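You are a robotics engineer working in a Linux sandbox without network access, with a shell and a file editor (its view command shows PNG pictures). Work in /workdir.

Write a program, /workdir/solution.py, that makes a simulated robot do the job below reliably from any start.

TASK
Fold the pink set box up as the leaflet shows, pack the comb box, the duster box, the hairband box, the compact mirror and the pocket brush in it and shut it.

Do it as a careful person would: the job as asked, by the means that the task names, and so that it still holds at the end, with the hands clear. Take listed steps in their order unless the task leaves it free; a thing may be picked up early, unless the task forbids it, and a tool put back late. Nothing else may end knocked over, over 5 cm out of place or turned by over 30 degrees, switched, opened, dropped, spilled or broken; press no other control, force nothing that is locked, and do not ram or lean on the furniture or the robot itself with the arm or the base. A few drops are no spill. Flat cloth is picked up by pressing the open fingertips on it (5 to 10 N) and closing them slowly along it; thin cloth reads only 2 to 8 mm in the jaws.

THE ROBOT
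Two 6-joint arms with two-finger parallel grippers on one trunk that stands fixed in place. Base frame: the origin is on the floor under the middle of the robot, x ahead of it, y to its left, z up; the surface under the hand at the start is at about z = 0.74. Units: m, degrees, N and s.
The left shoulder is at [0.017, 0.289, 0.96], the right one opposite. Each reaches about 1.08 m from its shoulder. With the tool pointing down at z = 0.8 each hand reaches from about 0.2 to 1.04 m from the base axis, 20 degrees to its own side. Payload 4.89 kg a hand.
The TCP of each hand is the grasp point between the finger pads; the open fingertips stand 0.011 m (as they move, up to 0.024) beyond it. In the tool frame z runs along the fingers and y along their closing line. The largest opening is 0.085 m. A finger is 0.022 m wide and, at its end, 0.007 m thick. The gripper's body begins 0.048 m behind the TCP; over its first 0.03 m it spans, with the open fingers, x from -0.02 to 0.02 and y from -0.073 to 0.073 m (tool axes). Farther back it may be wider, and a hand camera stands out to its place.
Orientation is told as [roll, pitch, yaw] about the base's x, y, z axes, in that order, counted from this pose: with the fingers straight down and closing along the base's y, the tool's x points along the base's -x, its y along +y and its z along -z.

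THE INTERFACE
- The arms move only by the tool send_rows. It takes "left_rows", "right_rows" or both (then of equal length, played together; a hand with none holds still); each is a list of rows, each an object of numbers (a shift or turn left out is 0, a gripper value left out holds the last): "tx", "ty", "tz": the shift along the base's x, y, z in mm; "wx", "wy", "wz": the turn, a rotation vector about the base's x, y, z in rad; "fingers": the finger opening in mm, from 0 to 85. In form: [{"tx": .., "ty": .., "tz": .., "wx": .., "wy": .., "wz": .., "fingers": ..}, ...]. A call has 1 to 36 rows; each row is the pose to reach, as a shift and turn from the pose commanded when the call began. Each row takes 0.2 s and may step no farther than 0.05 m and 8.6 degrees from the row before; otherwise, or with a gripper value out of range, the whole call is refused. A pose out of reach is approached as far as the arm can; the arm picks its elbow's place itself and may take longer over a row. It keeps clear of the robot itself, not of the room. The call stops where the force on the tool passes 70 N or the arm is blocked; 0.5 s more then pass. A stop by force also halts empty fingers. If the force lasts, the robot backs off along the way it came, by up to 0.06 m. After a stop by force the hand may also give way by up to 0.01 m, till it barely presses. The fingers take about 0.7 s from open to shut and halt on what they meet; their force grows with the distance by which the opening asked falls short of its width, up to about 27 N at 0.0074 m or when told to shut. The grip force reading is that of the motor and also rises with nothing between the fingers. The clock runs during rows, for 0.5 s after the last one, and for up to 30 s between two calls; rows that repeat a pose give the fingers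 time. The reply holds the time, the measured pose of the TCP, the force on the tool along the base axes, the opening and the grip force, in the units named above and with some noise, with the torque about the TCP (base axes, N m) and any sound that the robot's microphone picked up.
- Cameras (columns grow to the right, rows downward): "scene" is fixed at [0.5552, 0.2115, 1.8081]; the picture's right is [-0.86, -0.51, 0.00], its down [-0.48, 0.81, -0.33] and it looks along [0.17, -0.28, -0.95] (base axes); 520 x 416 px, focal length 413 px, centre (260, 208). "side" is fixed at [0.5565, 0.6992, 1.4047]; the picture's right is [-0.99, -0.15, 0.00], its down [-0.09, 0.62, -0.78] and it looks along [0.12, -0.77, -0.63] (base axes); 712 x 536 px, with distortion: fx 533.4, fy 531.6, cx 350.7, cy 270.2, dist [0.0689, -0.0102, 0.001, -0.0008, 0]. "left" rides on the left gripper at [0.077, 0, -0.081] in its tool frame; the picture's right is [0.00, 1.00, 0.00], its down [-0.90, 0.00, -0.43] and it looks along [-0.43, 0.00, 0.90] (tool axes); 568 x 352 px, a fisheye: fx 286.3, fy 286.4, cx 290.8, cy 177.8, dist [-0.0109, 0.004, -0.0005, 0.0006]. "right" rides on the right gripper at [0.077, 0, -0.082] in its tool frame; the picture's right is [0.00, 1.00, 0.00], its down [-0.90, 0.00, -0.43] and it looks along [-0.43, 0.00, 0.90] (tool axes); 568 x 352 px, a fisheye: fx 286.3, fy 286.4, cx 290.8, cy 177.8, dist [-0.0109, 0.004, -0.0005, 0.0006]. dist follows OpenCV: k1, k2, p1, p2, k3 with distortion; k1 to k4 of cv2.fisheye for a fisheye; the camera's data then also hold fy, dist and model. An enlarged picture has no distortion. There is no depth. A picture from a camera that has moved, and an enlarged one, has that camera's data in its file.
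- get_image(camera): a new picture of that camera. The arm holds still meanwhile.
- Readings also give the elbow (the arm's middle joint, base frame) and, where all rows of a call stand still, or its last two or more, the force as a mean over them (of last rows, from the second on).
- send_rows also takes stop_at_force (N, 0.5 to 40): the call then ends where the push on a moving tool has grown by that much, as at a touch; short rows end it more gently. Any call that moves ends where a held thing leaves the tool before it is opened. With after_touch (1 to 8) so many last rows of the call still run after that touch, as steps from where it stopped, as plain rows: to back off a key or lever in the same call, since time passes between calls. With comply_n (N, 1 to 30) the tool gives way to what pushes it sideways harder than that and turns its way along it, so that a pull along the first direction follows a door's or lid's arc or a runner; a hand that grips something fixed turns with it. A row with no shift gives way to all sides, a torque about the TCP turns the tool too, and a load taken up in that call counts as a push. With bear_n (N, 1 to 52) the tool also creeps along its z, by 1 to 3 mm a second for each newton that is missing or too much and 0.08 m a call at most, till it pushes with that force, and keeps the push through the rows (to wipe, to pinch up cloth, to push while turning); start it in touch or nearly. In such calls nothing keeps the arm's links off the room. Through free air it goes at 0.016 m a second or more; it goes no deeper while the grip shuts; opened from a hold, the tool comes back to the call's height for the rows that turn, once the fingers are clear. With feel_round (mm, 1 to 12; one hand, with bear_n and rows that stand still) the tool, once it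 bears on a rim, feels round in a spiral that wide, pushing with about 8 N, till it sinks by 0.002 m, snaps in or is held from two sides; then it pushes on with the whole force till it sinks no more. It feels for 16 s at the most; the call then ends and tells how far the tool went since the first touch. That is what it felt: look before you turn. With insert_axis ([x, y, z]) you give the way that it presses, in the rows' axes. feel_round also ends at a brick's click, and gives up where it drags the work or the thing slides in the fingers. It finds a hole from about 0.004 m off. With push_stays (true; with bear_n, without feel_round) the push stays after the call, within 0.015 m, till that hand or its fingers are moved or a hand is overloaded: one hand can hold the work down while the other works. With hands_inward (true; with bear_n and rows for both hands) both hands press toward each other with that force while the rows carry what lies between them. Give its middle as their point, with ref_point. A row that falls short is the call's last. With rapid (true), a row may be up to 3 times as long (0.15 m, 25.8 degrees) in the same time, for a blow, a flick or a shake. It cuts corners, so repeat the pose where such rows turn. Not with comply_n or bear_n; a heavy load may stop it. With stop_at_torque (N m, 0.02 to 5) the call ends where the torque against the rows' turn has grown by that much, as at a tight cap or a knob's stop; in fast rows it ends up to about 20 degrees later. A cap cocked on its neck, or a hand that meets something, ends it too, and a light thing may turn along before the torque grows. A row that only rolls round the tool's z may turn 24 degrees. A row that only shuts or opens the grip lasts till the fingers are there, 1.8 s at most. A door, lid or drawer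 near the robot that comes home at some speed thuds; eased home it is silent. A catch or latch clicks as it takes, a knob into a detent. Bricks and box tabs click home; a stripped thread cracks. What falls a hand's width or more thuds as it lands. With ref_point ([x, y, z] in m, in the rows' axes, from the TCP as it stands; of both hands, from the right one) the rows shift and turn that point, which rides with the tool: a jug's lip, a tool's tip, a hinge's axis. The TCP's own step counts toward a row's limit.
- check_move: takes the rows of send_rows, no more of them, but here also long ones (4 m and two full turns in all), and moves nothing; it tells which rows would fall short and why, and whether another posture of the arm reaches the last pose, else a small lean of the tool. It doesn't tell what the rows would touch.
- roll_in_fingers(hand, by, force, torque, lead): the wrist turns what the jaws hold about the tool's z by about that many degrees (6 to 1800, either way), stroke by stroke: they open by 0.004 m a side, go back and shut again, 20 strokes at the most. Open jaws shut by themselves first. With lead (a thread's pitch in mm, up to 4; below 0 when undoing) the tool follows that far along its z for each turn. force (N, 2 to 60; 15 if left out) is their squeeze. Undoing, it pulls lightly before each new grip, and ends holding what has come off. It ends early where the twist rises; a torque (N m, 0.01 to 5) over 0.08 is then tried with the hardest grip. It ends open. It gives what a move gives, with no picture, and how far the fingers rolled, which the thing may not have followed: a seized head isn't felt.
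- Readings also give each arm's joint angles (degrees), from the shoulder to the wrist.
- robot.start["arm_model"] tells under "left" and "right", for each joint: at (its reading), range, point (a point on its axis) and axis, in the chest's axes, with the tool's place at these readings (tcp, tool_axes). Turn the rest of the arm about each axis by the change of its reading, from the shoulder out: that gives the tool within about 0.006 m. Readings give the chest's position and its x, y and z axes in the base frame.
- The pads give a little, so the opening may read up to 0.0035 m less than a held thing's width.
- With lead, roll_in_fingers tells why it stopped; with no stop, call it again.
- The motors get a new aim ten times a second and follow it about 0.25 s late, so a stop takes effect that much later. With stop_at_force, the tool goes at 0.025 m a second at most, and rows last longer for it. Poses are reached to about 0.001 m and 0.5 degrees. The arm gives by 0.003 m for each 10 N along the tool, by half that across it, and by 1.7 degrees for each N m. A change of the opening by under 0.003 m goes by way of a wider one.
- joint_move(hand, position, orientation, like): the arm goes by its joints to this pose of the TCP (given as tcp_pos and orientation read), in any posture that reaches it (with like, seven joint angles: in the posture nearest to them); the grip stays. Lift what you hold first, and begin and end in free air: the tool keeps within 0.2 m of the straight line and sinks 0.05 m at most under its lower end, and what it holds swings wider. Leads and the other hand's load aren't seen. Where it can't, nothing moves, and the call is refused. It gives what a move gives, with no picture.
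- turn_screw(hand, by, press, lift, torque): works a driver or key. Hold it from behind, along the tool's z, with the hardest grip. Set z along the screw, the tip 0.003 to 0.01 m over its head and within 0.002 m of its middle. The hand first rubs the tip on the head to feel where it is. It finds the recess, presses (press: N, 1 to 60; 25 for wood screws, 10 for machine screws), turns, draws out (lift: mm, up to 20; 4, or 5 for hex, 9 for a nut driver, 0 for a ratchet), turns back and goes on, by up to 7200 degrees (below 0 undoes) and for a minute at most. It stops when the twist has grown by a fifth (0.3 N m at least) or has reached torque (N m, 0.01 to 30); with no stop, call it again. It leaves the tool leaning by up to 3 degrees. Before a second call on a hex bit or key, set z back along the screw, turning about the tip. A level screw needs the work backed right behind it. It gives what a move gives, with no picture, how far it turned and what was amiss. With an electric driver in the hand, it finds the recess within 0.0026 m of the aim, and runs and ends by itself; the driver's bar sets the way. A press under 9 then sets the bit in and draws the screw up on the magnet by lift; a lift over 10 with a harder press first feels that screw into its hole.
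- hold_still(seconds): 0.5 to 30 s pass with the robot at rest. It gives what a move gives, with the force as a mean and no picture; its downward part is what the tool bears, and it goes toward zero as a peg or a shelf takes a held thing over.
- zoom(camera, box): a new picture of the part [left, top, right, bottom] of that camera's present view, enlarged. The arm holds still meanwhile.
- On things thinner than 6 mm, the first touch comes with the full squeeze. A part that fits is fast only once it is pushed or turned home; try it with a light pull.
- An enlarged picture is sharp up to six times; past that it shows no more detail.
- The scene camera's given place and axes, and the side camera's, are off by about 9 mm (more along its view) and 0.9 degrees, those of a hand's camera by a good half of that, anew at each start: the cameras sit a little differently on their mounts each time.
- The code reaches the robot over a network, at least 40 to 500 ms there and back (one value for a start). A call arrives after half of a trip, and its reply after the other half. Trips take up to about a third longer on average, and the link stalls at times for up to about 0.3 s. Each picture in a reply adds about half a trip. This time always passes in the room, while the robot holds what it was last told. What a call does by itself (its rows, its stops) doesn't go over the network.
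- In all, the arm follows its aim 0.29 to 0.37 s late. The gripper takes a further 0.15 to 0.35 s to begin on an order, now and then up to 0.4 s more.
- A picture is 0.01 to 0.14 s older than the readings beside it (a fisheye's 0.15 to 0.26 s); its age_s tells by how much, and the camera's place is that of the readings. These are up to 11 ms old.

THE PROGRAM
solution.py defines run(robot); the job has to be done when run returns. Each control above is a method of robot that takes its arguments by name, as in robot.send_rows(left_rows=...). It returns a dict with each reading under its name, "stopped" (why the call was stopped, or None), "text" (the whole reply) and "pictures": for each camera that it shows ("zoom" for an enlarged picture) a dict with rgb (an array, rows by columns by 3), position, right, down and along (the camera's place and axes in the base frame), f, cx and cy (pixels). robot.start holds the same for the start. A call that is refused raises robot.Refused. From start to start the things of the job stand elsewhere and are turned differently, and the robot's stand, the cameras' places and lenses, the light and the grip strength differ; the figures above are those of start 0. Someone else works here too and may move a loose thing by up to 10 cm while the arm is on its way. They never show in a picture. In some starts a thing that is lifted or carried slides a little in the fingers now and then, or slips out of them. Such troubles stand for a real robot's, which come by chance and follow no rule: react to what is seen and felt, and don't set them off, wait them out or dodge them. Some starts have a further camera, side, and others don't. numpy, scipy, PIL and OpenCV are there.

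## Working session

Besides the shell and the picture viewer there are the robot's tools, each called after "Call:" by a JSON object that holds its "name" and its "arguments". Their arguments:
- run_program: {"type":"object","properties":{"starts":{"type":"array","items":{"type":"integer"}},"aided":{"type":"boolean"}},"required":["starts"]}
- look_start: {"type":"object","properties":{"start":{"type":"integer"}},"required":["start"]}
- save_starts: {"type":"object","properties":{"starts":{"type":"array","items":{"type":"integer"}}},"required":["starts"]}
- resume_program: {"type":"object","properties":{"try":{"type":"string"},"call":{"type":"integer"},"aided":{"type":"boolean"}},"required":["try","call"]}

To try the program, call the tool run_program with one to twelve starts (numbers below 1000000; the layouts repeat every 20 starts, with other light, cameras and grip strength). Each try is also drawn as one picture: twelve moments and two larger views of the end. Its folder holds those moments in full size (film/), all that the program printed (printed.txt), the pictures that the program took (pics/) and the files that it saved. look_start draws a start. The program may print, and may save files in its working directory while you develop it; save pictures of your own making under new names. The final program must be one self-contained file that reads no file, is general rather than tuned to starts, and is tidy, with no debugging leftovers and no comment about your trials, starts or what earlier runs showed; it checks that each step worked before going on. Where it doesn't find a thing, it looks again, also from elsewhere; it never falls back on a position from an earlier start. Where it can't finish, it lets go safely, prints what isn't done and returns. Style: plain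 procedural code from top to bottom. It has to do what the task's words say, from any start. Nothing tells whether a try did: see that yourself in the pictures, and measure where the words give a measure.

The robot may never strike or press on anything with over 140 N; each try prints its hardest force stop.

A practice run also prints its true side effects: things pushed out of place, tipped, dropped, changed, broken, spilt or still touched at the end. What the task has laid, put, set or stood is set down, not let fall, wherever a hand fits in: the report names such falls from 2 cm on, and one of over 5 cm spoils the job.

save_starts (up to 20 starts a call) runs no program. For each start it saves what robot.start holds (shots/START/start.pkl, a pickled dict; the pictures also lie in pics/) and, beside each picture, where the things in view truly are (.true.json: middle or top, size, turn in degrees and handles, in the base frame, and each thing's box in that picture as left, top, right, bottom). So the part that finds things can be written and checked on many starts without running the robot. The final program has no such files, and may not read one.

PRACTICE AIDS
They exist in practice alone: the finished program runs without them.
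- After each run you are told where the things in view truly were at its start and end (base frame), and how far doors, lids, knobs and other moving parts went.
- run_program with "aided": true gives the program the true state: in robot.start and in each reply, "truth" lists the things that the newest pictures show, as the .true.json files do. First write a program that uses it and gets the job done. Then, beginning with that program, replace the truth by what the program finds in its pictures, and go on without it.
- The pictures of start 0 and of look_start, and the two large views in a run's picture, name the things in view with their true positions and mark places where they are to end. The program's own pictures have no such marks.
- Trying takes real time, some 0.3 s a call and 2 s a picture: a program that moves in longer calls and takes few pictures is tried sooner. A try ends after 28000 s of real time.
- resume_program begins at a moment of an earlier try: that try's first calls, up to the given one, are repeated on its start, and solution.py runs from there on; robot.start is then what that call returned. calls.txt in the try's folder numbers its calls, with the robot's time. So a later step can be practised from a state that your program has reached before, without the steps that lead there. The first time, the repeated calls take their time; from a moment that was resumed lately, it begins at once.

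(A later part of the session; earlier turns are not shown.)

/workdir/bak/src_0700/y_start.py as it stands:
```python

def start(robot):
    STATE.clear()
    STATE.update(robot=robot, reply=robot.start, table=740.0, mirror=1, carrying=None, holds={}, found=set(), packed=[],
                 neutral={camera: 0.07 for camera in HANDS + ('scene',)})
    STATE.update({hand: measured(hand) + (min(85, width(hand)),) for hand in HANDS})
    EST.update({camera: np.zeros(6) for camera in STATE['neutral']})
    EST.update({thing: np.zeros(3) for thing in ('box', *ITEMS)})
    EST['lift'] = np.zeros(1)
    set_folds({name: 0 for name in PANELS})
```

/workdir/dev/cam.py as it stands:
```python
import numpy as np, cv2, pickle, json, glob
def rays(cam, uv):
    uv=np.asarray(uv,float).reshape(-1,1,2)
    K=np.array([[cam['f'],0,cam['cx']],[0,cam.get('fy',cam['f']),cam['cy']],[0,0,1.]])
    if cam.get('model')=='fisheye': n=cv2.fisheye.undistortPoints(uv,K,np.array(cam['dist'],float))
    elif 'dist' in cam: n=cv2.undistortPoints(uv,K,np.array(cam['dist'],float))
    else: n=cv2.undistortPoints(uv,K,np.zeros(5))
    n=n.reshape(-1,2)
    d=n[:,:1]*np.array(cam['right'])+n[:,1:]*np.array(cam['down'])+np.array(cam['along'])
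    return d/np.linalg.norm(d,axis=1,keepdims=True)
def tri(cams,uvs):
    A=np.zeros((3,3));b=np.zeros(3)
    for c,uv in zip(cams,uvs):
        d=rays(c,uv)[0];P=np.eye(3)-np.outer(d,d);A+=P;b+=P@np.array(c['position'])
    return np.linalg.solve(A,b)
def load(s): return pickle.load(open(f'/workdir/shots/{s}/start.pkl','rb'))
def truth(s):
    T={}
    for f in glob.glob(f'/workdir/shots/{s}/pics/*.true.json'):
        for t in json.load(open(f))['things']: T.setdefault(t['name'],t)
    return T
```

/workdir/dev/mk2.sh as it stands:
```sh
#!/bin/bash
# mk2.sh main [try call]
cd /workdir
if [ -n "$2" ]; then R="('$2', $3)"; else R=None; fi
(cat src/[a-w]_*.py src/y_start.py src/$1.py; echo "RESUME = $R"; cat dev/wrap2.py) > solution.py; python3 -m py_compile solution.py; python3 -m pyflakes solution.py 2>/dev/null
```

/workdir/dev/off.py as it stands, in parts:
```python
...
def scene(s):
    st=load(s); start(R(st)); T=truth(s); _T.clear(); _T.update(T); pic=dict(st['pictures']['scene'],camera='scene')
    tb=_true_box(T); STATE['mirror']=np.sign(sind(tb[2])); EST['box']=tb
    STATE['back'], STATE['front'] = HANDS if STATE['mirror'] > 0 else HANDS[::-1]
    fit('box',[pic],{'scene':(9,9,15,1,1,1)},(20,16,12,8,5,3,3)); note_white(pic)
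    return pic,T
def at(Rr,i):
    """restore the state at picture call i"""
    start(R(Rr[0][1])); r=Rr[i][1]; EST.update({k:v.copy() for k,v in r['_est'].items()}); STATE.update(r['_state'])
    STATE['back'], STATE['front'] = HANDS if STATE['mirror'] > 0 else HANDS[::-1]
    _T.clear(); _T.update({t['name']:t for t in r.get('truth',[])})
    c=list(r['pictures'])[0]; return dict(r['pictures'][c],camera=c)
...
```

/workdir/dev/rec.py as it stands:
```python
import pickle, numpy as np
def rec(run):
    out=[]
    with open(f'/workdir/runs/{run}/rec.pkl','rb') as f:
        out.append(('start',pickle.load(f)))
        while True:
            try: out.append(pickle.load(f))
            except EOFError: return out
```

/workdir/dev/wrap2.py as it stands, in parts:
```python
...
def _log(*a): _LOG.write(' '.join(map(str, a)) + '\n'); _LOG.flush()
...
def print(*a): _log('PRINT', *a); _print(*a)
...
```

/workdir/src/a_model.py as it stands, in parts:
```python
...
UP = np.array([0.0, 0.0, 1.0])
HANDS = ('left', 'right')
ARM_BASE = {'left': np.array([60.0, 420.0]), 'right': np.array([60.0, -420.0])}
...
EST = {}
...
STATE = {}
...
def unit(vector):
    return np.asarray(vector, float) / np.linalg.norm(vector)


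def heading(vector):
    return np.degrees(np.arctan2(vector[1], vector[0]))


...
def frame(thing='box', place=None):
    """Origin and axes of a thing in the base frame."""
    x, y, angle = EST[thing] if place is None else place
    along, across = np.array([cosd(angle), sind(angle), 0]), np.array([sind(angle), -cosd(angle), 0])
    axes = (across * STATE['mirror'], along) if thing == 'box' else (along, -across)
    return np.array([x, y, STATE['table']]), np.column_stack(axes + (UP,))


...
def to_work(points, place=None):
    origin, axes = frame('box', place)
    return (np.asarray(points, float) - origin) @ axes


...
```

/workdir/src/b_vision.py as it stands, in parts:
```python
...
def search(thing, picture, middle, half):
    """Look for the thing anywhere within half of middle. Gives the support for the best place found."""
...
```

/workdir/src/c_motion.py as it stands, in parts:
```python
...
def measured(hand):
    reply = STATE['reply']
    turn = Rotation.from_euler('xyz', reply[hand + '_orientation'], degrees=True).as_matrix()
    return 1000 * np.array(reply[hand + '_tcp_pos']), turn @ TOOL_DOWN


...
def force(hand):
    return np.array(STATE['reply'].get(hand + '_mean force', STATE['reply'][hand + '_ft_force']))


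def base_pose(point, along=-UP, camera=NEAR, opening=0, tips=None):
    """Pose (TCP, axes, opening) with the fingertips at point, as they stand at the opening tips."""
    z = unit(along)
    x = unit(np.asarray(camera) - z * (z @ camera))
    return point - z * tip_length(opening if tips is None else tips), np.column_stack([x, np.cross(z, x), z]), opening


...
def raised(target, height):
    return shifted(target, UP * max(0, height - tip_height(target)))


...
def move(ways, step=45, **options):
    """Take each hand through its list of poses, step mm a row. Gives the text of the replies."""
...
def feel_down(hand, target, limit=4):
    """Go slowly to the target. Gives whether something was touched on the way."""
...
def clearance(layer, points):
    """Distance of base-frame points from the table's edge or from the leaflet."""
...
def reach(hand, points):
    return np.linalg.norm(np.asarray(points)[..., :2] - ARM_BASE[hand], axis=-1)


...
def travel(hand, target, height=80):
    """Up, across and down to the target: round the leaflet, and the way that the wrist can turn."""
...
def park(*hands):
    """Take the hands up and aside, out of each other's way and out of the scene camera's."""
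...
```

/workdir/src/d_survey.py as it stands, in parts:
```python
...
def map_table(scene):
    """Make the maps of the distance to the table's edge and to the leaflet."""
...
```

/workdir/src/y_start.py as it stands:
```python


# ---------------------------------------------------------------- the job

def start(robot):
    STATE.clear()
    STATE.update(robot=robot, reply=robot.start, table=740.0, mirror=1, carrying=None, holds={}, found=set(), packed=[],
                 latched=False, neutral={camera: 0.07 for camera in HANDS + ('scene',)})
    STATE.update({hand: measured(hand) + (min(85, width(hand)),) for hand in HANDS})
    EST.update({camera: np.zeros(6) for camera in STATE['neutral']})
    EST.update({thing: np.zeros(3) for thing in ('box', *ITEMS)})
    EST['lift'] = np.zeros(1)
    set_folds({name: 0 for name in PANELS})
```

View /workdir/dev/b.png

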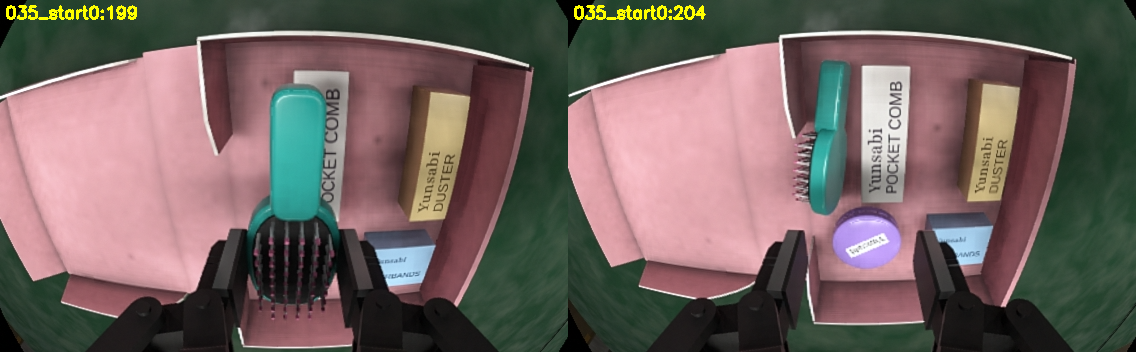

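```bash
cd /workdir && python3 - <<'E'
exec(open('/workdir/dev/off.py').read())
import re
for r in ('039_start22','039_start39','039_start37','039_start50','039_start27','039_start43'):
    Rr=rec(r); L=open(f'/workdir/runs/{r}/log.txt').read()
    ids=[int(x) for x in re.findall(r'\[(\d+)\] raise_lid t',L)][:7]
    pic=int(re.findall(r'\[(\d+)\] raise_lid pic',L)[0])
    at(Rr,pic); b=STATE['back']
    print(r,EST['box'].round(0),b)
    for i in ids:
        x=Rr[i][1]; STATE['reply']=x
        p,ax=measured(b); tips=to_work(p+ax[:,2]*24)
        T={t['name']:t for t in x['truth']}
        print('  ',i,tips.round(1),(frame()[1].T@force(b)).round(1),(frame()[1].T@np.array(x[b+'_moment'])).round(2),[ (k,T.get('pink set box '+k,{}).get('now')) for k in ('back wall','lid','lid flap')], 'reach',round(float(reach(b,p))))
E
```

```text
039_start22 [551. -56. -97.] right
   214 [ -1.  298.4  18. ] [-0.4 -0.3  0. ] [-0.   -0.01 -0.01] [('back wall', None), ('lid', -0.0), ('lid flap', 56.7)] reach 457
   215 [ -1.4 300.7  17.8] [-0.3  3.4  0.2] [-0.19 -0.04 -0.04] [('back wall', None), ('lid', 0.2), ('lid flap', 80.7)] reach 456
   216 [ -1.6 148.4 214.9] [-0.4 -0.9  0. ] [-0.02 -0.17 -0.18] [('back wall', None), ('lid', 58.1), ('lid flap', 31.9)] reach 524
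   217 [ -1.3 148.6 215. ] [ 0.6  0.5 -1.1] [-0.02 -0.14 -0.12] [('back wall', None), ('lid', 57.7), ('lid flap', 31.6)] reach 524
   218 [  0.5 278.4 112.5] [ 1.1 -1.6 -0.7] [ 0.11  0.31 -0.05] [('back wall', None), ('lid', 23.3), ('lid flap', 54.0)] reach 464
   219 [ -0.3 279.3 111.7] [ 0.2 -0.2 -0.1] [-0.   -0.01  0.01] [('back wall', None), ('lid', 24.0), ('lid flap', 54.1)] reach 463
   220 [ -1.  379.1 173.1] [-0.5  0.2 -0.2] [ 0.04 -0.02  0.01] [('back wall', None), ('lid', None), ('lid flap', 54.0)] reach 442
039_start39 [612.  -6. -98.] right
   245 [ -1.  302.6  17.7] [-1.4  0.4 -0.7] [-0.01  0.01 -0.04] [('back wall', None), ('lid', -0.0), ('lid flap', 57.1)] reach 520
   246 [ -1.3 301.5  17.8] [-0.  -2.   0.6] [ 0.23  0.1  -0.03] [('back wall', None), ('lid', -0.0), ('lid flap', 79.3)] reach 520
   247 [-2.000e-01  1.493e+02  2.167e+02] [ 0.6  0.1 -1.1] [-0.02 -0.07 -0.1 ] [('back wall', None), ('lid', 55.1), ('lid flap', 32.4)] reach 600
   248 [-1.000e-01  1.493e+02  2.170e+02] [ 0.2  0.4 -1. ] [-0.02  0.04 -0.09] [('back wall', None), ('lid', 54.2), ('lid flap', 32.2)] reach 600
   249 [ -1.5 278.3 111.9] [ 0.5 -1.   0. ] [-0.01  0.38 -0.16] [('back wall', None), ('lid', 25.7), ('lid flap', 53.4)] reach 529
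   250 [ -2.  278.3 111.9] [ 0.4 -0.1 -0.3] [0.01 0.01 0.01] [('back wall', None), ('lid', 22.8), ('lid flap', 53.4)] reach 529
   251 [ -0.6 378.9 173.7] [-0.5  0.2  0.1] [-0.01  0.01 -0.03] [('back wall', None), ('lid', None), ('lid flap', 53.4)] reach 498
039_start37 [ 668. -148.  103.] left
   242 [  0.6 302.3  17.4] [-0.7  0.6  0.6] [ 0.02  0.01 -0.01] [('back wall', None), ('lid', -0.1), ('lid flap', 57.8)] reach 602
   243 [2.000e-01 3.025e+02 1.780e+01] [0.1 0.  0.5] [-0.04  0.19 -0.04] [('back wall', None), ('lid', -0.0), ('lid flap', 79.7)] reach 601
   244 [ -0.4 150.5 217.4] [0.6 1.1 2.9] [ 0.1   0.1  -0.03] [('back wall', None), ('lid', 12.1), ('lid flap', 41.2)] reach 719
   245 [ -0.6 150.4 217.4] [0.7 1.4 2.6] [ 0.11  0.13 -0.01] [('back wall', None), ('lid', 12.2), ('lid flap', 41.2)] reach 719
   246 [  0.5 279.1 112.3] [-1.1  3.   1.9] [ 0.06 -0.25 -0.06] [('back wall', None), ('lid', 0.8), ('lid flap', 60.1)] reach 619
   247 [  0.8 277.8 111.7] [-0.2  0.5  0.3] [ 0.01  0.01 -0.01] [('back wall', None), ('lid', -0.9), ('lid flap', 58.1)] reach 620
   248 [ -0.8 379.7 175. ] [ 0.   0.1 -0.4] [0.01 0.01 0.  ] [('back wall', None), ('lid', None), ('lid flap', 58.1)] reach 550
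039_start50 [ 664. -150.  103.] left
   215 [3.000e-01 3.025e+02 1.830e+01] [-0.5 -0.5  0.1] [-0.02  0.02  0.01] [('back wall', None), ('lid', -0.0), ('lid flap', 54.7)] reach 600
   216 [ -0.  301.6  19. ] [ 0.  -1.6  0.4] [-0.14  0.    0.09] [('back wall', None), ('lid', -0.0), ('lid flap', 79.1)] reach 601
   217 [  0.9 149.2 218.5] [-1.3  0.9  1.8] [0.05 0.19 0.17] [('back wall', None), ('lid', 11.6), ('lid flap', 41.4)] reach 719
   218 [  1.3 149.2 218.5] [-0.7  1.2  2.2] [0.1  0.13 0.11] [('back wall', None), ('lid', 11.7), ('lid flap', 41.4)] reach 720
   219 [  0.7 276.9 116.1] [ 0.4  0.3 -0.2] [ 0.   -0.21  0.07] [('back wall', None), ('lid', 2.5), ('lid flap', 58.4)] reach 619
   220 [1.000e-01 2.775e+02 1.159e+02] [ 0.2 -0.3 -0.1] [-0.03  0.05 -0.01] [('back wall', None), ('lid', 0.7), ('lid flap', 55.0)] reach 618
   221 [  1.3 379.4 175.2] [-0.4  0.2 -0.1] [-0.01  0.02  0.01] [('back wall', None), ('lid', None), ('lid flap', 55.0)] reach 551
039_start27 [607. -33. -74.] right
   227 [  2.1 304.3  17.5] [-0.2 -1.5  0.6] [ 0.03 -0.    0.02] [('back wall', None), ('lid', -0.1), ('lid flap', 57.3)] reach 642
   228 [  1.9 301.2  18. ] [ 0.1 -3.6  1. ] [ 0.35  0.34 -0.18] [('back wall', None), ('lid', -0.0), ('lid flap', 78.2)] reach 641
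   229 [ -0.5 151.9 217.3] [ 0.1  0.2 -0.1] [-0.02 -0.25 -0.28] [('back wall', None), ('lid', 11.7), ('lid flap', 41.6)] reach 638
   230 [-1.000e-01  1.520e+02  2.174e+02] [ 0.4  0.3 -0.4] [ 0.01 -0.21 -0.24] [('back wall', None), ('lid', 10.7), ('lid flap', 41.8)] reach 638
   231 [  1.1 279.2 110.3] [ 0.9  1.  -0.3] [-0.01  0.26 -0.04] [('back wall', None), ('lid', 0.1), ('lid flap', 60.6)] reach 638
   232 [  0.8 278.9 110.6] [-0.1  0.2  0. ] [ 0.02 -0.02 -0.01] [('back wall', None), ('lid', -0.9), ('lid flap', 57.6)] reach 637
   233 [  1.8 380.8 173.3] [-0.1 -0.3  0.4] [0.02 0.04 0.03] [('back wall', None), ('lid', None), ('lid flap', 57.6)] reach 659
039_start43 [661. -49.  87.] left
   220 [ -0.9 303.2  17.6] [-1.1 -0.3  0.5] [0.   0.   0.02] [('back wall', None), ('lid', -0.0), ('lid flap', 58.5)] reach 638
   221 [ -1.2 302.3  18.1] [ 0.2 -0.9  0.5] [-0.14 -0.27  0.11] [('back wall', None), ('lid', -0.0), ('lid flap', 79.7)] reach 638
   222 [-2.000e-01  1.505e+02  2.180e+02] [-0.4  0.4  0.7] [0.04 0.24 0.15] [('back wall', None), ('lid', 11.5), ('lid flap', 41.3)] reach 692
   223 [ -0.  150.3 218.1] [-0.2  0.8  0.6] [0.03 0.18 0.11] [('back wall', None), ('lid', 11.4), ('lid flap', 41.3)] reach 692
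   224 [  1.  277.1 116.2] [1.1 2.9 1.7] [ 0.12 -0.18  0.  ] [('back wall', None), ('lid', 1.8), ('lid flap', 59.2)] reach 646
   225 [-2.000e-01  2.758e+02  1.149e+02] [0.2 0.8 0.3] [-0.01  0.01  0.  ] [('back wall', None), ('lid', -0.9), ('lid flap', 58.7)] reach 645
   226 [  0.7 379.5 175.8] [-0.1 -0.  -0.1] [ 0.    0.   -0.01] [('back wall', None), ('lid', None), ('lid flap', 58.7)] reach 628
```

```bash
cd /workdir && python3 - <<'E'
exec(open('/workdir/dev/off.py').read())
import re,os
for d in sorted(glob.glob('/workdir/runs/03[78]_start*'))+['/workdir/runs/039_start21']:
    r=os.path.basename(d); Rr=rec(r); out=[]; n=0; rs=[]
    for i,(nm,x) in enumerate(Rr):
        if nm=='send_rows' and isinstance(x,dict):
            for h in HANDS:
                p=1000*np.array(x[h+'_tcp_pos'])
                if 'passed its limit' in x['text'] and h in x['text'].split('\n')[0]:
                    out.append((i,round(float(reach(h,p))),re.search(r'row \d+( of \d+)?',x['text']).group(0)))
    print(r,out)
x=[x for nm,x in rec('039_start21') if nm=='send_rows' and 'passed its limit' in x['text']]
for y in x[:2]: print(y['text'][:900]); print()
E
grep -n "place\|fold_wing\|catch_edge" runs/039_start21/log.txt | tail -22 | cut -c1-190
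```

```text
037_start1 []
037_start13 []
037_start19 []
037_start33 []
037_start53 []
037_start7 []
038_start13 []
038_start19 []
038_start33 []
038_start39 []
038_start59 []
039_start21 []
time_s: 296.8
left_tcp_pos: [0.5543, -0.1584, 0.7672]
left_orientation: [0.3, -11.1, -93.3]
left_ft_force: [-0.1, 1.8, 1.9]
left_moment: [0.07, 0.0, -0.02]
left_width: 0.0
left_gripper_force: 24.6
left_joint angles: [36.4, 47.8, 0.0, 82.1, 136.3, 80.9, -56.3]
left_elbow: [0.3088, 0.2276, 1.2472]
right_tcp_pos: [0.3865, -0.2559, 0.7638]
right_orientation: [-0.2, 0.0, -3.4]
right_ft_force: [2.9, -0.8, 2.9]
right_moment: [-0.03, -0.09, 0.0]
right_width: 0.0003
right_gripper_force: 28.7
right_joint angles: [5.3, 13.9, 0.0, 145.4, 159.3, 90.2, 8.7]
right_elbow: [0.1584, -0.4038, 1.3716]
right joints allow a turn about the tool's z of: [160.0, -180.0]
chest position: [-0.0003, 0.0, 0.9598]
chest axes: [[1.0, 0.0, 0.0003], [0.0, 1.0, -0.0001], [-0.0003, 0.0001, 1.0]]
stops so far: 1, the hardest at 70 N
stopped in row 4 (right hand): the force on the tool passed its limit at 70 N (the readings 

time_s: 324.4
left_tcp_pos: [0.5543, -0.1599, 0.7674]
left_orientation: [0.2, -11.6, -93.5]
left_ft_force: [0.9, 0.2, 1.9]
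left_moment: [0.02, 0.02, 0.0]
left_width: 0.0001
left_gripper_force: 25.0
left_joint angles: [36.3, 47.9, 0.0, 82.2, 136.5, 80.3, -56.6]
left_elbow: [0.3091, 0.2277, 1.2466]
right_tcp_pos: [0.386, -0.2529, 0.764]
right_orientation: [-0.1, -0.1, -3.6]
right_ft_force: [0.2, -0.2, 0.4]
right_moment: [0.01, 0.01, 0.01]
right_width: 0.0
right_gripper_force: 28.1
right_joint angles: [5.8, 13.9, 0.0, 145.4, 159.5, 90.1, 9.4]
right_elbow: [0.1633, -0.403, 1.3724]
right joints allow a turn about the tool's z of: [160.0, -180.0]
chest position: [-0.0, 0.0, 0.9598]
chest axes: [[1.0, 0.0, 0.0], [0.0, 1.0, -0.0001], [0.0, 0.0001, 1.0]]
stops so far: 2, the hardest at 70 N
stopped in row 18 (right hand): the force on the tool passed its limit at 70 N (the readings are from after

31:   > place [612. -15. -93.] -> [557. -15. -93.]
53:[40] catch_edge t=83.9 F(0,-0,5) B(-5,0,20) 
54:[41] catch_edge t=86.3 F(-9,6,6) B(-3,-2,19) 
79:[60] catch_edge t=135.4 B(-8,-0,22) 
80:[61] catch_edge t=137.6 F(6,-1,4) B(-7,-0,22) 
105:[79] catch_edge t=194.5 F(-3,-0,6) B(-2,-0,21) 
106:[80] catch_edge t=196.7 F(-2,-13,9) B(-2,0,21) 
149:[114] catch_edge t=275.5 F(-4,0,14) B(-3,0,5) 
150:[115] catch_edge t=277.7 F(-5,0,15) B(8,-1,5) 
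159:[121] catch_edge t=295.5 F(-4,1,16) 
160:[122] catch_edge t=296.8 B(3,1,3) stopped in row 4 (right hand): the force on the tool passed its limit at 70 N (the reading 
181:[133] catch_edge t=324.4 stopped in row 18 (right hand): the force on the tool passed its limit at 70 N (the readin 
202:[144] catch_edge t=350.8 F(-4,2,20) B(-1,0,6) 
203:[145] catch_edge t=352.2 F(-1,-1,3) stopped in row 4 (right hand): the force on the tool passed its limit at 70 N (the reading 
224:[156] catch_edge t=378.4 F(-4,-4,16) B(0,-0,3) 
225:[157] catch_edge t=379.6 stopped in row 3 (right hand): the force on the tool passed its limit at 70 N (the reading 
```

```bash
cd /workdir && python3 - <<'E'
exec(open('/workdir/dev/off.py').read())
import re,os
for s in (37,27,43,44,46,48,50,51,54):
    r=f'039_start{s}'; Rr=rec(r); L=open(f'/workdir/runs/{r}/log.txt').read()
    ids=[int(x) for x in re.findall(r'\[(\d+)\] shut_lid t',L)]
    pic=int(re.findall(r'\[(\d+)\] raise_lid pic',L)[0]); at(Rr,pic); out=[]
    for i in ids[:12]:
        T={t['name']:t for t in Rr[i][1]['truth']}
        t=T.get('pink set box front wall') or T.get('pink set box wall top')
        if 'pink set box front wall' in T:
            p=to_work(1000*np.array(t['pivot'])); out.append(f"{p[0]:.0f},{p[1]+84.6:.1f}")
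        else: out.append('-')
    print(r,*out)
E
grep -n "shut_lid" runs/039_start50/log.txt | cut -c1-150
```

```text
039_start37 1,1.1 1,1.1 1,1.1 1,1.1 1,1.1 1,1.1 -0,3.3 -0,3.3 -0,3.3 -0,3.3 -0,3.3 -0,2.3
039_start27 1,0.1 1,0.1 1,0.1 1,0.1 1,0.1 1,0.1 1,1.1 1,1.1 1,1.1 1,1.1 1,1.1 1,0.1
039_start43 0,0.9 0,0.9 0,0.9 0,0.9 0,0.9 0,0.9 0,0.9 0,0.9 0,0.9 0,0.9 0,0.9 0,0.9
039_start44 -1,0.4 -1,0.4 -0,0.3 -0,0.3 -0,0.3 -0,0.3 -0,0.3 -0,0.3 -0,0.3 -0,0.3 -0,0.3 -0,0.3
039_start46 1,3.0 1,3.0 1,3.0 1,3.0 1,3.0 1,3.0 1,3.0 0,3.3 0,3.3 0,3.3 0,3.3 1,3.0
039_start48 1,0.6 1,0.6 1,0.6 1,0.6 1,0.6 1,0.6 1,0.6 1,0.6 1,0.6 1,0.6 1,0.6 2,-0.6
039_start50 -0,0.6 -0,0.6 -0,0.6 -0,0.6 -0,0.6 -0,0.6 -0,0.6 -0,0.6 -0,0.6 -0,0.6 -0,0.6 -0,0.6
039_start51 2,0.6 2,0.6 2,0.6 2,0.6 2,0.6 2,0.6 2,0.6 2,0.6 2,0.6 2,0.6 2,0.6 2,-0.4
039_start54 -1,0.1 -1,0.1 -1,0.1 -1,0.1 -1,0.1 -1,0.1 -1,0.1 -1,0.1 -1,0.1 -1,0.1 -1,0.1 -1,-0.8
297:[223] shut_lid t=510.9 F(1,-1,8) 
298:[224] shut_lid t=512.1 F(-2,-1,8) 
299:[225] shut_lid t=517.4 F(-1,-0,8) lid=18
300:[226] shut_lid t=519.0 bw=90
301:[227] shut_lid t=521.3 lid=65
302:[228] shut_lid t=522.9 flap=65
303:[229] shut_lid t=524.5 flap=102 lid=72
304:[230] shut_lid t=525.6 F(1,-3,0) flap=100 lid=82 bw=87
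305:[231] shut_lid t=526.8 lid=87 flap=91
306:[232] shut_lid t=528.3 
307:[233] shut_lid t=530.3 B(-1,5,14) lid=92 flap=89
308:[234] shut_lid t=538.9 B(-1,4,14) 
309:[235] shut_lid t=541.1 lid=94 flap=86
314:[239] shut_lid t=550.8 
315:[240] shut_lid pic left 
```

```bash
cd /workdir && python3 - <<'E'
exec(open('/workdir/dev/off.py').read())
import re,os
for d in sorted(glob.glob('/workdir/runs/03[78]_start*')):
    r=os.path.basename(d); Rr=rec(r); out=[]; 
    for i,(nm,x) in enumerate(Rr):
        if nm=='send_rows' and isinstance(x,dict) and 'passed its limit' in x['text']:
            m=re.search(r'stopped in row (\d+) \((\w+)',x['text']); h=m.group(2)
            p=1000*np.array(x[h+'_tcp_pos'])
            out.append((i,round(float(reach(h,p))),int(m.group(1)),round(heading(p[:2]-ARM_BASE[h]))))
    print(r,out)
x=[x for nm,x in rec('039_start21') if nm=='send_rows' and 'passed its limit' in x['text']]
print(x[0]['text'][760:1400])
E
grep RES runs/038_start39/log.txt runs/038_start13/log.txt| cut -c1-220; sed -n 118,124p runs/039_start21/calls.txt | cut -c1-300
```

```text
037_start1 []
037_start13 [(131, 517, 5, -28), (152, 522, 7, -28), (210, 523, 5, -28)]
037_start19 [(42, 546, 8, -36), (51, 540, 6, -36), (57, 540, 6, -36), (84, 541, 8, -36), (134, 541, 5, -36), (192, 540, 4, -36)]
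037_start33 [(33, 515, 4, -28), (51, 518, 7, -28), (57, 516, 5, -28), (92, 520, 7, -28), (98, 520, 7, -28), (118, 521, 7, -28)]
037_start53 [(100, 518, 5, -28)]
037_start7 []
038_start13 [(64, 517, 6, -28), (112, 525, 6, -28), (132, 523, 5, -28), (183, 530, 8, -27), (247, 541, 7, -27)]
038_start19 [(151, 545, 6, -35)]
038_start33 [(89, 521, 6, -28), (109, 521, 4, -28), (115, 527, 7, -28), (141, 524, 8, -28), (242, 531, 5, -27)]
038_start39 [(179, 547, 5, -36)]
038_start59 []
001, 1.0]]
stops so far: 1, the hardest at 70 N
stopped in row 4 (right hand): the force on the tool passed its limit at 70 N (the readings are from after the stop); the commanded pose is now the measured one
runs/038_start39/log.txt:RES A 12/14/7 9/11/8 4/8/10 6/8/9 9/8/7 7/8/8 10/10/7 SPIKE 12/11/6 5/7/9 7/10/7 8/10/10 9/8/9
runs/038_start39/log.txt:RES F 12/11/6 7/11/9 9/10/8 7/8/7 8/8/7 5/7/9 8/10/7 11/10/7 12/11/8 6/7/9 10/11/7 8/10/9 8/8/7
runs/038_start39/log.txt:RES S s0/5/2 s-1/5/2 s-1/7/2 s1/3/1 s-1/5/2 s1/5/1 s2/5/0 s1/5/2 s-1/6/3 s-1/3/2 s1/5/2 s1/5/1 s1/5/2
runs/038_start39/log.txt:RES G 7/5/8 3/4/10 0/1/10 1/3/10 5/5/6 3/4/9 3/3/10 10/7/8 6/4/8 5/4/9 8/8/7 3/4/9 5/4/7
runs/038_start39/log.txt:RES H 7/11/8 6/10/9 4/8/8 5/8/10 6/8/9 5/8/9 6/10/9 8/10/8 4/5/9 5/8/8 7/10/9 6/10/8 6/8/10
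runs/038_start39/log.txt:RES E 5/7/9 6/7/8 5/8/9 5/7/10 6/8/9 7/10/9 8/10/8 6/9/7 4/7/9 5/7/9 9/11/8 8/10/9 6/8/8
runs/038_start13/log.txt:RES A 11/8/6 4/7/9 11/11/8 10/14/8 SPIKE 13/13/7 10/10/9 7/10/9 10/13/6 8/10/9 SPIKE 5/7/8 8/11/9
runs/038_start13/log.txt:RES F 9/5/9 9/11/9 9/10/9 8/11/8 7/7/8 14/11/7 5/7/7 SPIKE 8/10/7 6/7/9 12/11/7 5/4/9 6/8/8
runs/038_start13/log.txt:RES S s-2/3/2 s-2/3/2 s2/6/2 s1/5/1 s1/5/1 s2/8/2 s1/5/1 s-2/5/2 s-1/4/2 s1/5/2 s2/8/1 s-2/3/4 s1/5/1
runs/038_start13/log.txt:RES G 7/7/8 6/11/10 4/5/9 4/6/9 1/0/10 3/2/7 5/6/9 7/7/8 5/4/9 5/7/10 6/4/8 2/4/10 5/8/9
runs/038_start13/log.txt:RES H 6/9/7 6/12/9 6/10/9 3/6/8 3/4/7 7/7/9 5/8/10 4/10/9 4/8/8 4/9/8 5/5/10 4/8/8 5/9/9
runs/038_start13/log.txt:RES E 6/10/9 SPIKE 7/11/8 6/8/9 SPIKE 4/7/8 8/10/9 7/10/9 7/9/7 11/13/6 3/4/10 8/11/7 8/11/8
118 286.8 s send_rows
119 290.8 s send_rows
120 290.9 s get_image
121 295.5 s send_rows
122 296.8 s send_rows
123 298.9 s send_rows
124 300.9 s send_rows
```

```bash
cd /workdir && python3 - <<'E'
exec(open('/workdir/dev/off.py').read())
Rr=rec('039_start21')
for t in Rr[0][1]['truth']:
    if 'centre' in t: print(t['name'],np.round(np.array(t['centre'])*1000),t.get('size'))
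pic,T=scene(1); map_table(pic)
for y in (-350,-300,-255,-200,-100,0,100,255): print(y,[int(clearance('edge',np.array([x,y]))) for x in (300,340,380,420,460)])
E
cat > src/x_slide.py <<'E'


def run(robot):
    start(robot)
    hand = 'right'
    park(*HANDS)
    res = {}
    for spot in ((386, -255), (420, -150)):
        p0 = np.array([*spot, 740.0])
        move({hand: travel(hand, base_pose(p0 + 25 * UP))})
        feel_down(hand, base_pose(p0 - 15 * UP))
        p0[2] = measured(hand)[0][2] - 24
        _log('table', p0, reach(hand, p0))
        move({hand: [base_pose(p0 + 20 * UP)]})
        d = unit(np.append(p0[:2] - ARM_BASE[hand], 0))
        d = Rotation.from_euler('z', -28, degrees=True).apply(d)
        V = 'ABCDEG'
        for k in range(30):
            v = V[k % len(V)]
            cam = np.cross(d, UP) if v == 'C' else -d
            at = lambda s, z: base_pose(p0 + s * d + z * UP, camera=cam)
            tag = ''
            try:
                z = {'B': -1.5, 'D': -0.5, 'E': -0.5}.get(v, -3)
                move({hand: [at(0, 20), at(0, 8), at(0, 1), at(0, 1), at(0, z + 0.5)]})
                tag = f'{force(hand)[2]:.0f}:'
                if v == 'G':
                    for s in range(1, 11):
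                        move({hand: [at(s, z)]})
                        tag += f' {-force(hand) @ d:.0f},{force(hand)[2]:.0f},{(measured(hand)[0] - p0) @ d:.1f}'
                elif v in 'DE':
                    move({hand: [at(0, z)] * 3 + [at(10, z)] * 3}, step=2.5, bear_n={'D': 2.5, 'E': 5}[v])
                else:
                    move({hand: [at(10, z)] * 3}, step=2.5)
                f = force(hand)
                tag += f'{-f @ d:.0f}/{f[2]:.0f}/{(measured(hand)[0] - p0) @ d:.0f}/{measured(hand)[0][2] - 24 - p0[2]:.1f}'
            except Failed as e:
                tag += 'SPIKE' if 'limit' in str(e) else 'X'
            res.setdefault((spot, v), []).append(tag)
            move({hand: [raised(STATE[hand], 20)]})
            STATE[hand] = measured(hand) + (0,)
    for v in res: _log('RES', v, *res[v], )
E
dev/mk2.sh x_slide
```

```text
pink set box [612. -14. 741.] [0.212, 0.169, 0.002]
comb box [ 514. -470.  748.] [0.096, 0.03, 0.016]
duster box [ 833. -181.  753.] [0.084, 0.028, 0.026]
hairband box [ 549. -372.  752.] [0.052, 0.04, 0.022]
compact mirror [539. 407. 748.] [0.055, 0.055, 0.017]
pocket brush [712. 349. 752.] [0.102, 0.04, 0.025]
pink set box lid flap [ 594. -335.  741.] None
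pink set box left lid wing [ 722. -242.  741.] None
pink set box lid [ 599. -232.  741.] None
pink set box inner wall [621. 152. 741.] None
pink set box wall top [620. 125. 741.] None
pink set box left back ear [ 737. -132.  741.] None
pink set box front wall [618.  96. 741.] None
pink set box right front ear [486. 104. 741.] None
pink set box right lid wing [ 476. -228.  741.] None
-350 [-50, -10, 35, 75, 115]
-300 [-50, -10, 35, 75, 115]
-255 [-50, -10, 35, 75, 115]
-200 [-50, -10, 35, 75, 115]
-100 [-50, -10, 35, 75, 115]
0 [-45, -5, 35, 75, 115]
100 [-45, -5, 40, 80, 120]
255 [-45, -5, 40, 80, 120]
```

```bash
cd /workdir && sed -i 's/(420, -150)/(405, -110)/' src/x_slide.py && dev/mk2.sh x_slide
```

```text
(no output)
```

Call:
{"name": "run_program", "arguments": {"starts": [21,1]}}

```text
start 21: the program ran to its end; ended at 404 s after 247 calls; force stops 27, the hardest at 70 N; side effects: none; picture: runs/040_start21/film.png
truly, at the start (base frame, m): pink set box middle [0.612, -0.014, 0.741], turned 177.0 degrees; comb box middle [0.514, -0.47, 0.748], turned -163.0 degrees; pink set box inside top [0.612, -0.016, 0.742], turned 177.0 degrees; duster box middle [0.833, -0.181, 0.753], turned 12.0 degrees; hairband box middle [0.549, -0.372, 0.752], turned 141.0 degrees; compact mirror middle [0.539, 0.407, 0.748], turned 50.0 degrees; pocket brush middle [0.712, 0.349, 0.752], turned -75.0 degrees; pink set box lid flap middle [0.594, -0.335, 0.741], turned to -0.0 degrees (shut 90.0, open 0.0); pink set box left lid wing middle [0.722, -0.242, 0.741], turned to 0.0 degrees (shut 90.0, open 0.0); pink set box lid middle [0.599, -0.232, 0.741], turned to -0.0 degrees (shut 90.0, open 0.0); pink set box inner wall middle [0.621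, 0.152, 0.741], turned to -0.0 degrees (shut 90.0, open 0.0); pink set box wall top middle [0.62, 0.125, 0.741], turned to -0.0 degrees (shut 90.0, open 0.0); pink set box left back ear middle [0.737, -0.132, 0.741], turned to 0.0 degrees (shut 90.0, open 0.0); pink set box front wall middle [0.618, 0.096, 0.741], turned to -0.0 degrees (shut 90.0, open 0.0); pink set box right front ear middle [0.486, 0.104, 0.741], turned to -0.0 degrees (shut 90.0, open 0.0); pink set box right lid wing middle [0.476, -0.228, 0.741], turned to 0.0 degrees (shut 90.0, open 0.0)
truly, at the end (base frame, m): pink set box middle [0.612, -0.014, 0.741], turned 177.0 degrees; comb box middle [0.514, -0.47, 0.748], turned -163.0 degrees; pink set box inside top [0.612, -0.016, 0.742], turned 177.0 degrees; duster box middle [0.833, -0.181, 0.753], turned 12.0 degrees; hairband box middle [0.549, -0.372, 0.752], turned 141.0 degrees; compact mirror middle [0.539, 0.407, 0.748], turned 50.0 degrees; pocket brush middle [0.712, 0.349, 0.752], turned -75.0 degrees; pink set box right back ear middle [0.474, -0.117, 0.741], turned to 0.0 degrees (shut 90.0, open 0.0); pink set box right side middle [0.48, -0.007, 0.741], turned to 0.0 degrees (shut 90.0, open 0.0); pink set box right lid wing middle [0.476, -0.228, 0.741], turned to 0.0 degrees (shut 90.0, open 0.0); pink set box back wall middle [0.605, -0.125, 0.741], turned to -0.0 degrees (shut 90.0, open 0.0); pink set box lid middle [0.599, -0.232, 0.741], turned to -0.0 degrees (shut 90.0, open 0.0); pink set box right front ear middle [0.486, 0.104, 0.741], turned to -0.0 degrees (shut 90.0, open 0.0); pink set box front wall middle [0.618, 0.096, 0.741], turned to -0.0 degrees (shut 90.0, open 0.0); pink set box lid flap middle [0.594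, -0.335, 0.741], turned to -0.0 degrees (shut 90.0, open 0.0); pink set box wall top middle [0.62, 0.125, 0.741], turned to -0.0 degrees (shut 90.0, open 0.0)
truly, parts that move: pink set box lid flap turns from 90 (shut) to 0 (open) degrees: -0 at the start, -0 to -0 on the way, -0 at the end; pink set box left lid wing turns from 90 (shut) to 0 (open) degrees: 0 at the start, 0 to 0 on the way, 0 at the end; pink set box lid turns from 90 (shut) to 0 (open) degrees: -0 at the start, -0 to -0 on the way, -0 at the end; pink set box inner wall turns from 90 (shut) to 0 (open) degrees: -0 at the start, -0 to -0 on the way, -0 at the end; pink set box wall top turns from 90 (shut) to 0 (open) degrees: -0 at the start, -0 to -0 on the way, -0 at the end; pink set box left back ear turns from 90 (shut) to 0 (open) degrees: 0 at the start, 0 to 0 on the way, 0 at the end; pink set box front wall turns from 90 (shut) to 0 (open) degrees: -0 at the start, -0 to -0 on the way, -0 at the end; pink set box right front ear turns from 90 (shut) to 0 (open) degrees: -0 at the start, -0 to -0 on the way, -0 at the end

start 1: the program ran to its end; ended at 406 s after 258 calls; force stops 26, the hardest at 70 N; side effects: none; picture: runs/040_start1/film.png
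truly, at the start (base frame, m): pink set box middle [0.612, -0.014, 0.741], turned 177.0 degrees; comb box middle [0.514, -0.47, 0.748], turned -163.0 degrees; pink set box inside top [0.612, -0.016, 0.742], turned 177.0 degrees; duster box middle [0.833, -0.181, 0.753], turned 12.0 degrees; hairband box middle [0.549, -0.372, 0.752], turned 141.0 degrees; compact mirror middle [0.539, 0.407, 0.748], turned 50.0 degrees; pocket brush middle [0.712, 0.349, 0.752], turned -75.0 degrees; pink set box right front ear middle [0.486, 0.104, 0.741], turned to -0.0 degrees (shut 90.0, open 0.0); pink set box inner wall middle [0.621, 0.152, 0.741], turned to -0.0 degrees (shut 90.0, open 0.0); pink set box wall top middle [0.62, 0.125, 0.741], turned to -0.0 degrees (shut 90.0, open 0.0); pink set box front wall middle [0.618, 0.096, 0.741], turned to -0.0 degrees (shut 90.0, open 0.0); pink set box right lid wing middle [0.476, -0.228, 0.741], turned to 0.0 degrees (shut 90.0, open 0.0); pink set box lid middle [0.599, -0.232, 0.741], turned to -0.0 degrees (shut 90.0, open 0.0); pink set box right back ear middle [0.474, -0.117, 0.741], turned to 0.0 degrees (shut 90.0, open 0.0); pink set box back wall middle [0.605, -0.125, 0.741], turned to -0.0 degrees (shut 90.0, open 0.0); pink set box right side middle [0.48, -0.007, 0.741], turned to 0.0 degrees (shut 90.0, open 0.0)
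truly, at the end (base frame, m): pink set box middle [0.612, -0.014, 0.741], turned 177.0 degrees; comb box middle [0.514, -0.47, 0.748], turned -163.0 degrees; pink set box inside top [0.612, -0.016, 0.742], turned 177.0 degrees; duster box middle [0.833, -0.181, 0.753], turned 12.0 degrees; hairband box middle [0.549, -0.372, 0.752], turned 141.0 degrees; compact mirror middle [0.539, 0.407, 0.748], turned 50.0 degrees; pocket brush middle [0.712, 0.349, 0.752], turned -75.0 degrees; pink set box right back ear middle [0.474, -0.117, 0.741], turned to 0.0 degrees (shut 90.0, open 0.0); pink set box right side middle [0.48, -0.007, 0.741], turned to 0.0 degrees (shut 90.0, open 0.0); pink set box right lid wing middle [0.476, -0.228, 0.741], turned to 0.0 degrees (shut 90.0, open 0.0); pink set box back wall middle [0.605, -0.125, 0.741], turned to -0.0 degrees (shut 90.0, open 0.0); pink set box lid middle [0.599, -0.232, 0.741], turned to -0.0 degrees (shut 90.0, open 0.0); pink set box right front ear middle [0.486, 0.104, 0.741], turned to -0.0 degrees (shut 90.0, open 0.0); pink set box front wall middle [0.618, 0.096, 0.741], turned to -0.0 degrees (shut 90.0, open 0.0); pink set box lid flap middle [0.594, -0.335, 0.741], turned to -0.0 degrees (shut 90.0, open 0.0); pink set box wall top middle [0.62, 0.125, 0.741], turned to -0.0 degrees (shut 90.0, open 0.0)
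truly, parts that move: pink set box right front ear turns from 90 (shut) to 0 (open) degrees: -0 at the start, -0 to -0 on the way, -0 at the end; pink set box inner wall turns from 90 (shut) to 0 (open) degrees: -0 at the start, -0 to -0 on the way, -0 at the end; pink set box wall top turns from 90 (shut) to 0 (open) degrees: -0 at the start, -0 to -0 on the way, -0 at the end; pink set box front wall turns from 90 (shut) to 0 (open) degrees: -0 at the start, -0 to -0 on the way, -0 at the end; pink set box right lid wing turns from 90 (shut) to 0 (open) degrees: 0 at the start, 0 to 0 on the way, 0 at the end; pink set box lid turns from 90 (shut) to 0 (open) degrees: -0 at the start, -0 to -0 on the way, -0 at the end; pink set box right back ear turns from 90 (shut) to 0 (open) degrees: 0 at the start, 0 to 0 on the way, 0 at the end; pink set box back wall turns from 90 (shut) to 0 (open) degrees: -0 at the start, -0 to -0 on the way, -0 at the end
```

```bash
cd /workdir; for s in 21 1; do grep "RES\|^table" runs/040_start$s/log.txt | cut -c1-620; echo; done
```

```text
table [ 386.  -255.   739.9] 365.37788657771836
table [ 405.  -110.   739.8] 463.8156961552724
RES ((386, -255), 'A') SPIKE 4:SPIKE 7:10/12/8/-0.1 7:3/8/10/0.0 8:SPIKE
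RES ((386, -255), 'B') -0:0/1/12/0.1 7:SPIKE 4:SPIKE 6:SPIKE 4:SPIKE
RES ((386, -255), 'C') 13:SPIKE 8:SPIKE 4:SPIKE 6:SPIKE 1:SPIKE
RES ((386, -255), 'D') 2:-0/2/9/0.1 -0:0/1/10/0.1 1:2/3/9/0.1 -1:0/1/10/-0.1 2:-0/0/10/-0.1
RES ((386, -255), 'E') 7:SPIKE 2:SPIKE -0:SPIKE -0:1/5/11/0.1 1:1/5/10/0.0
RES ((386, -255), 'G') 4: 4,7,0.7 6,8,0.8SPIKE 4: 4,8,1.0 7,9,1.0 2,7,3.7 2,7,3.7 8,12,3.8SPIKE 8: 4,10,0.4 8,14,0.5 11,14,0.5SPIKE 1: 4,8,-0.1 6,9,-0.1 7,8,0.4 8,13,0.7SPIKE 6: 5,7,-0.6 6,8,-0.5SPIKE
RES ((405, -110), 'A') 7:7/10/8/0.1 5:11/15/7/0.2 3:SPIKE 6:11/14/7/0.0 8:SPIKE
RES ((405, -110), 'B') 3:SPIKE 0:0/1/11/0.0 0:2/4/8/0.0 -0:0/1/10/0.3 0:6/8/8/0.1
RES ((405, -110), 'C') 12:SPIKE 6:8/14/10/-0.1 8:SPIKE 8:SPIKE 1:4/8/9/0.0
RES ((405, -110), 'D') -0:1/3/10/0.2 0:1/2/8/0.1 -1:1/2/11/0.2 -1:0/2/11/0.2 2:0/2/11/-0.1
RES ((405, -110), 'E') 0:4/6/12/0.2 4:3/4/9/0.1 0:2/4/9/0.0 -0:4/6/8/0.0 3:2/4/9/0.3
RES ((405, -110), 'G') 9: 5,9,1.1 7,10,1.2 7,9,2.1 7,8,2.9 8,10,3.6 7,8,4.2 8,11,5.2 8,10,6.9 7,9,7.3 5,9,10.55/9/11/0.1 4: 4,6,0.4 5,7,0.4 6,7,1.4 6,8,3.3 7,7,3.5 6,7,5.1 6,9,5.1 5,9,7.1 7,8,7.2 9,12,8.09/12/8/-0.1 7: 8,12,0.5 10,12,1.2 10,12,1.7 8,9,2.8 8,8,3.5 8,9,4.6 9,11,5.9 8,8,6.6 9,11,9.0 8,11,9.18/11/9/0.0 6: 2,6,1.0 4,5,1.1 8,11,1.2 9,12,1.5 9,10,2.4 7,9,2.9 6,7,5.3 6,8,6.5 3,7,9.5 5,8,9.55/8/9/0.1 5: 1,6,0.5 6,7,0.8 7,8,1.2 6,6,2.9 2,4,4.8 2,4,4.8 3,5,5.7 3,6,7.0 4,5,7.2 4,5,8.34/5/8/0.0

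table [ 386.  -255.   739.8] 365.37788657771836
table [ 405.  -110.   739.8] 463.8156961552724
RES ((386, -255), 'A') SPIKE 7:SPIKE 8:SPIKE 7:SPIKE 6:SPIKE
RES ((386, -255), 'B') 4:SPIKE 3:SPIKE 2:SPIKE 3:SPIKE 4:2/4/10/0.0
RES ((386, -255), 'C') SPIKE 7:SPIKE 11:SPIKE 10:SPIKE 11:SPIKE
RES ((386, -255), 'D') -0:0/1/10/0.2 2:0/2/10/0.1 1:SPIKE 0:0/2/11/0.1 0:-0/1/10/0.2
RES ((386, -255), 'E') -0:SPIKE 0:SPIKE 1:SPIKE 1:SPIKE 1:SPIKE
RES ((386, -255), 'G') 7: 5,10,-0.9 7,10,-0.9 8,12,-0.2 8,10,0.9 3,10,4.7 6,10,4.8 7,12,4.8 8,9,5.3 10,13,5.9 8,10,7.08/10/7/0.1 11: 5,14,-0.0 8,14,-0.0 10,16,0.4 10,14,1.1 11,15,1.6 9,10,2.6 11,15,3.9 9,10,5.2 11,15,5.7 12,15,6.912/15/7/0.0 10: 5,10,0.4 7,11,0.4 8,9,1.0 10,13,1.6 9,12,2.3 8,10,2.9 9,11,3.8 9,10,4.8 4,10,8.5 5,10,8.55/10/9/0.0 9: 5,11,-0.0 7,10,-0.0 9,13,0.3 8,11,1.1 3,7,4.2 8,12,4.2 8,10,4.6 10,12,5.2 8,10,6.3 10,12,7.410/12/7/0.1 SPIKE
RES ((405, -110), 'A') 6:9/12/8/0.0 3:6/8/9/0.1 4:SPIKE 6:8/11/8/0.0 9:9/12/7/0.1
RES ((405, -110), 'B') 1:1/4/11/-0.1 4:7/8/8/0.0 2:1/4/10/0.0 3:SPIKE 3:1/4/10/0.1
RES ((405, -110), 'C') 8:10/12/7/-0.1 9:8/11/9/-0.1 3:4/8/9/0.0 7:10/11/8/0.2 8:SPIKE
RES ((405, -110), 'D') -0:0/2/10/0.0 2:1/3/10/-0.1 -0:1/2/11/0.1 0:1/2/10/0.0 1:0/2/11/0.0
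RES ((405, -110), 'E') 1:3/5/10/0.0 0:3/4/9/0.2 0:2/4/10/0.1 -0:4/5/9/0.3 -1:3/5/10/0.1
RES ((405, -110), 'G') 10: 6,12,0.0 10,13,0.2 9,12,0.6 10,14,1.4 9,11,1.9 10,13,2.9 9,13,3.9 9,11,4.8 7,12,7.6 9,11,7.89/11/8/0.0 5: 6,9,0.1 7,9,0.1 6,10,2.1 8,11,2.2 8,12,3.6 8,11,3.6 10,12,4.3 10,11,5.1SPIKE 4: 3,6,0.0 4,8,1.2 7,10,1.2 9,10,1.7 10,12,2.4 8,10,3.2 10,14,4.6 9,13,5.1 7,10,7.3 8,11,8.18/11/8/0.1 7: 5,10,0.1 8,10,0.2 8,11,0.5SPIKE 4: 2,5,0.9 5,6,0.9 4,8,2.6 5,7,3.6 6,7,4.0 4,7,6.2 6,8,6.2 9,9,6.5 5,8,8.9 5,8,8.95/8/9/0.0
```

```bash
cd /workdir && python3 - <<'E'
exec(open('/workdir/dev/off.py').read())
Rr=rec('040_start21'); n=0
for i,(nm,x) in enumerate(Rr):
    if nm=='send_rows' and ('bear' in x['text'] or 'crept' in x['text'] or 'push' in x['text']):
        n+=1
        if n<3: print(i,[l for l in x['text'].split('\n') if not l.startswith(('left_','chest'))])
        print(i, round(x['right_tcp_pos'][2]*1000-24,1), round(Rr[i+1][1]['right_tcp_pos'][2]*1000-24,1), [l[:200] for l in x['text'].split('\n') if not l.startswith(('left','right','chest','time','stops so'))])
print(n)
E
sed -n 1,40p runs/040_start21/log.txt | cut -c1-200
```

```text
0
[1] park t=3.6 
[2] run t=7.0 
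[3] run t=9.3 stopped in row 9 (right hand): the force on the tool changed by as much as was asked; the  
table [ 386.  -255.   739.9] 365.37788657771836
[4] run t=10.3 
[5] run t=12.3 stopped in row 5 (right hand): the force on the tool passed its limit at 70 N (the reading 
[6] run t=13.3 
[7] run t=15.1 
[8] run t=17.3 
[9] run t=18.3 
[10] run t=22.1 B(0,-3,13) 
[11] run t=23.7 B(-0,-0,6) stopped in row 5 (right hand): the force on the tool passed its limit at 70 N (the reading 
[12] run t=24.7 
[13] run t=28.5 
[14] run t=31.1 
[15] run t=32.1 
[16] run t=33.9 B(3,-4,7) 
[17] run t=36.3 B(1,-2,8) stopped in row 9 (right hand): the force on the tool passed its limit at 70 N (the reading 
[18] run t=37.5 
[19] run t=39.3 B(0,-0,4) 
[20] run t=40.3 B(0,-4,7) 
[21] run t=41.3 B(0,-6,8) 
[22] run t=42.5 B(1,-0,3) stopped in row 1 (right hand): the force on the tool passed its limit at 70 N (the reading 
[23] run t=43.5 
[24] run t=45.3 B(0,-2,4) 
[25] run t=46.7 B(0,-2,5) stopped in row 4 (right hand): the force on the tool passed its limit at 70 N (the reading 
[26] run t=47.8 
[27] run t=49.5 B(0,-2,7) 
[28] run t=50.8 B(0,-8,22) stopped in row 3 (right hand): the force on the tool passed its limit at 70 N (the reading 
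[29] run t=51.8 
[30] run t=55.6 B(2,-1,8) 
[31] run t=57.0 B(-1,1,5) stopped in row 5 (right hand): the force on the tool passed its limit at 70 N (the reading 
[32] run t=58.0 
[33] run t=61.8 
[34] run t=64.4 
[35] run t=65.4 
[36] run t=67.2 
[37] run t=69.4 stopped in row 8 (right hand): the force on the tool passed its limit at 70 N (the reading 
[38] run t=70.4 
[39] run t=72.2 B(-0,1,4) 
```

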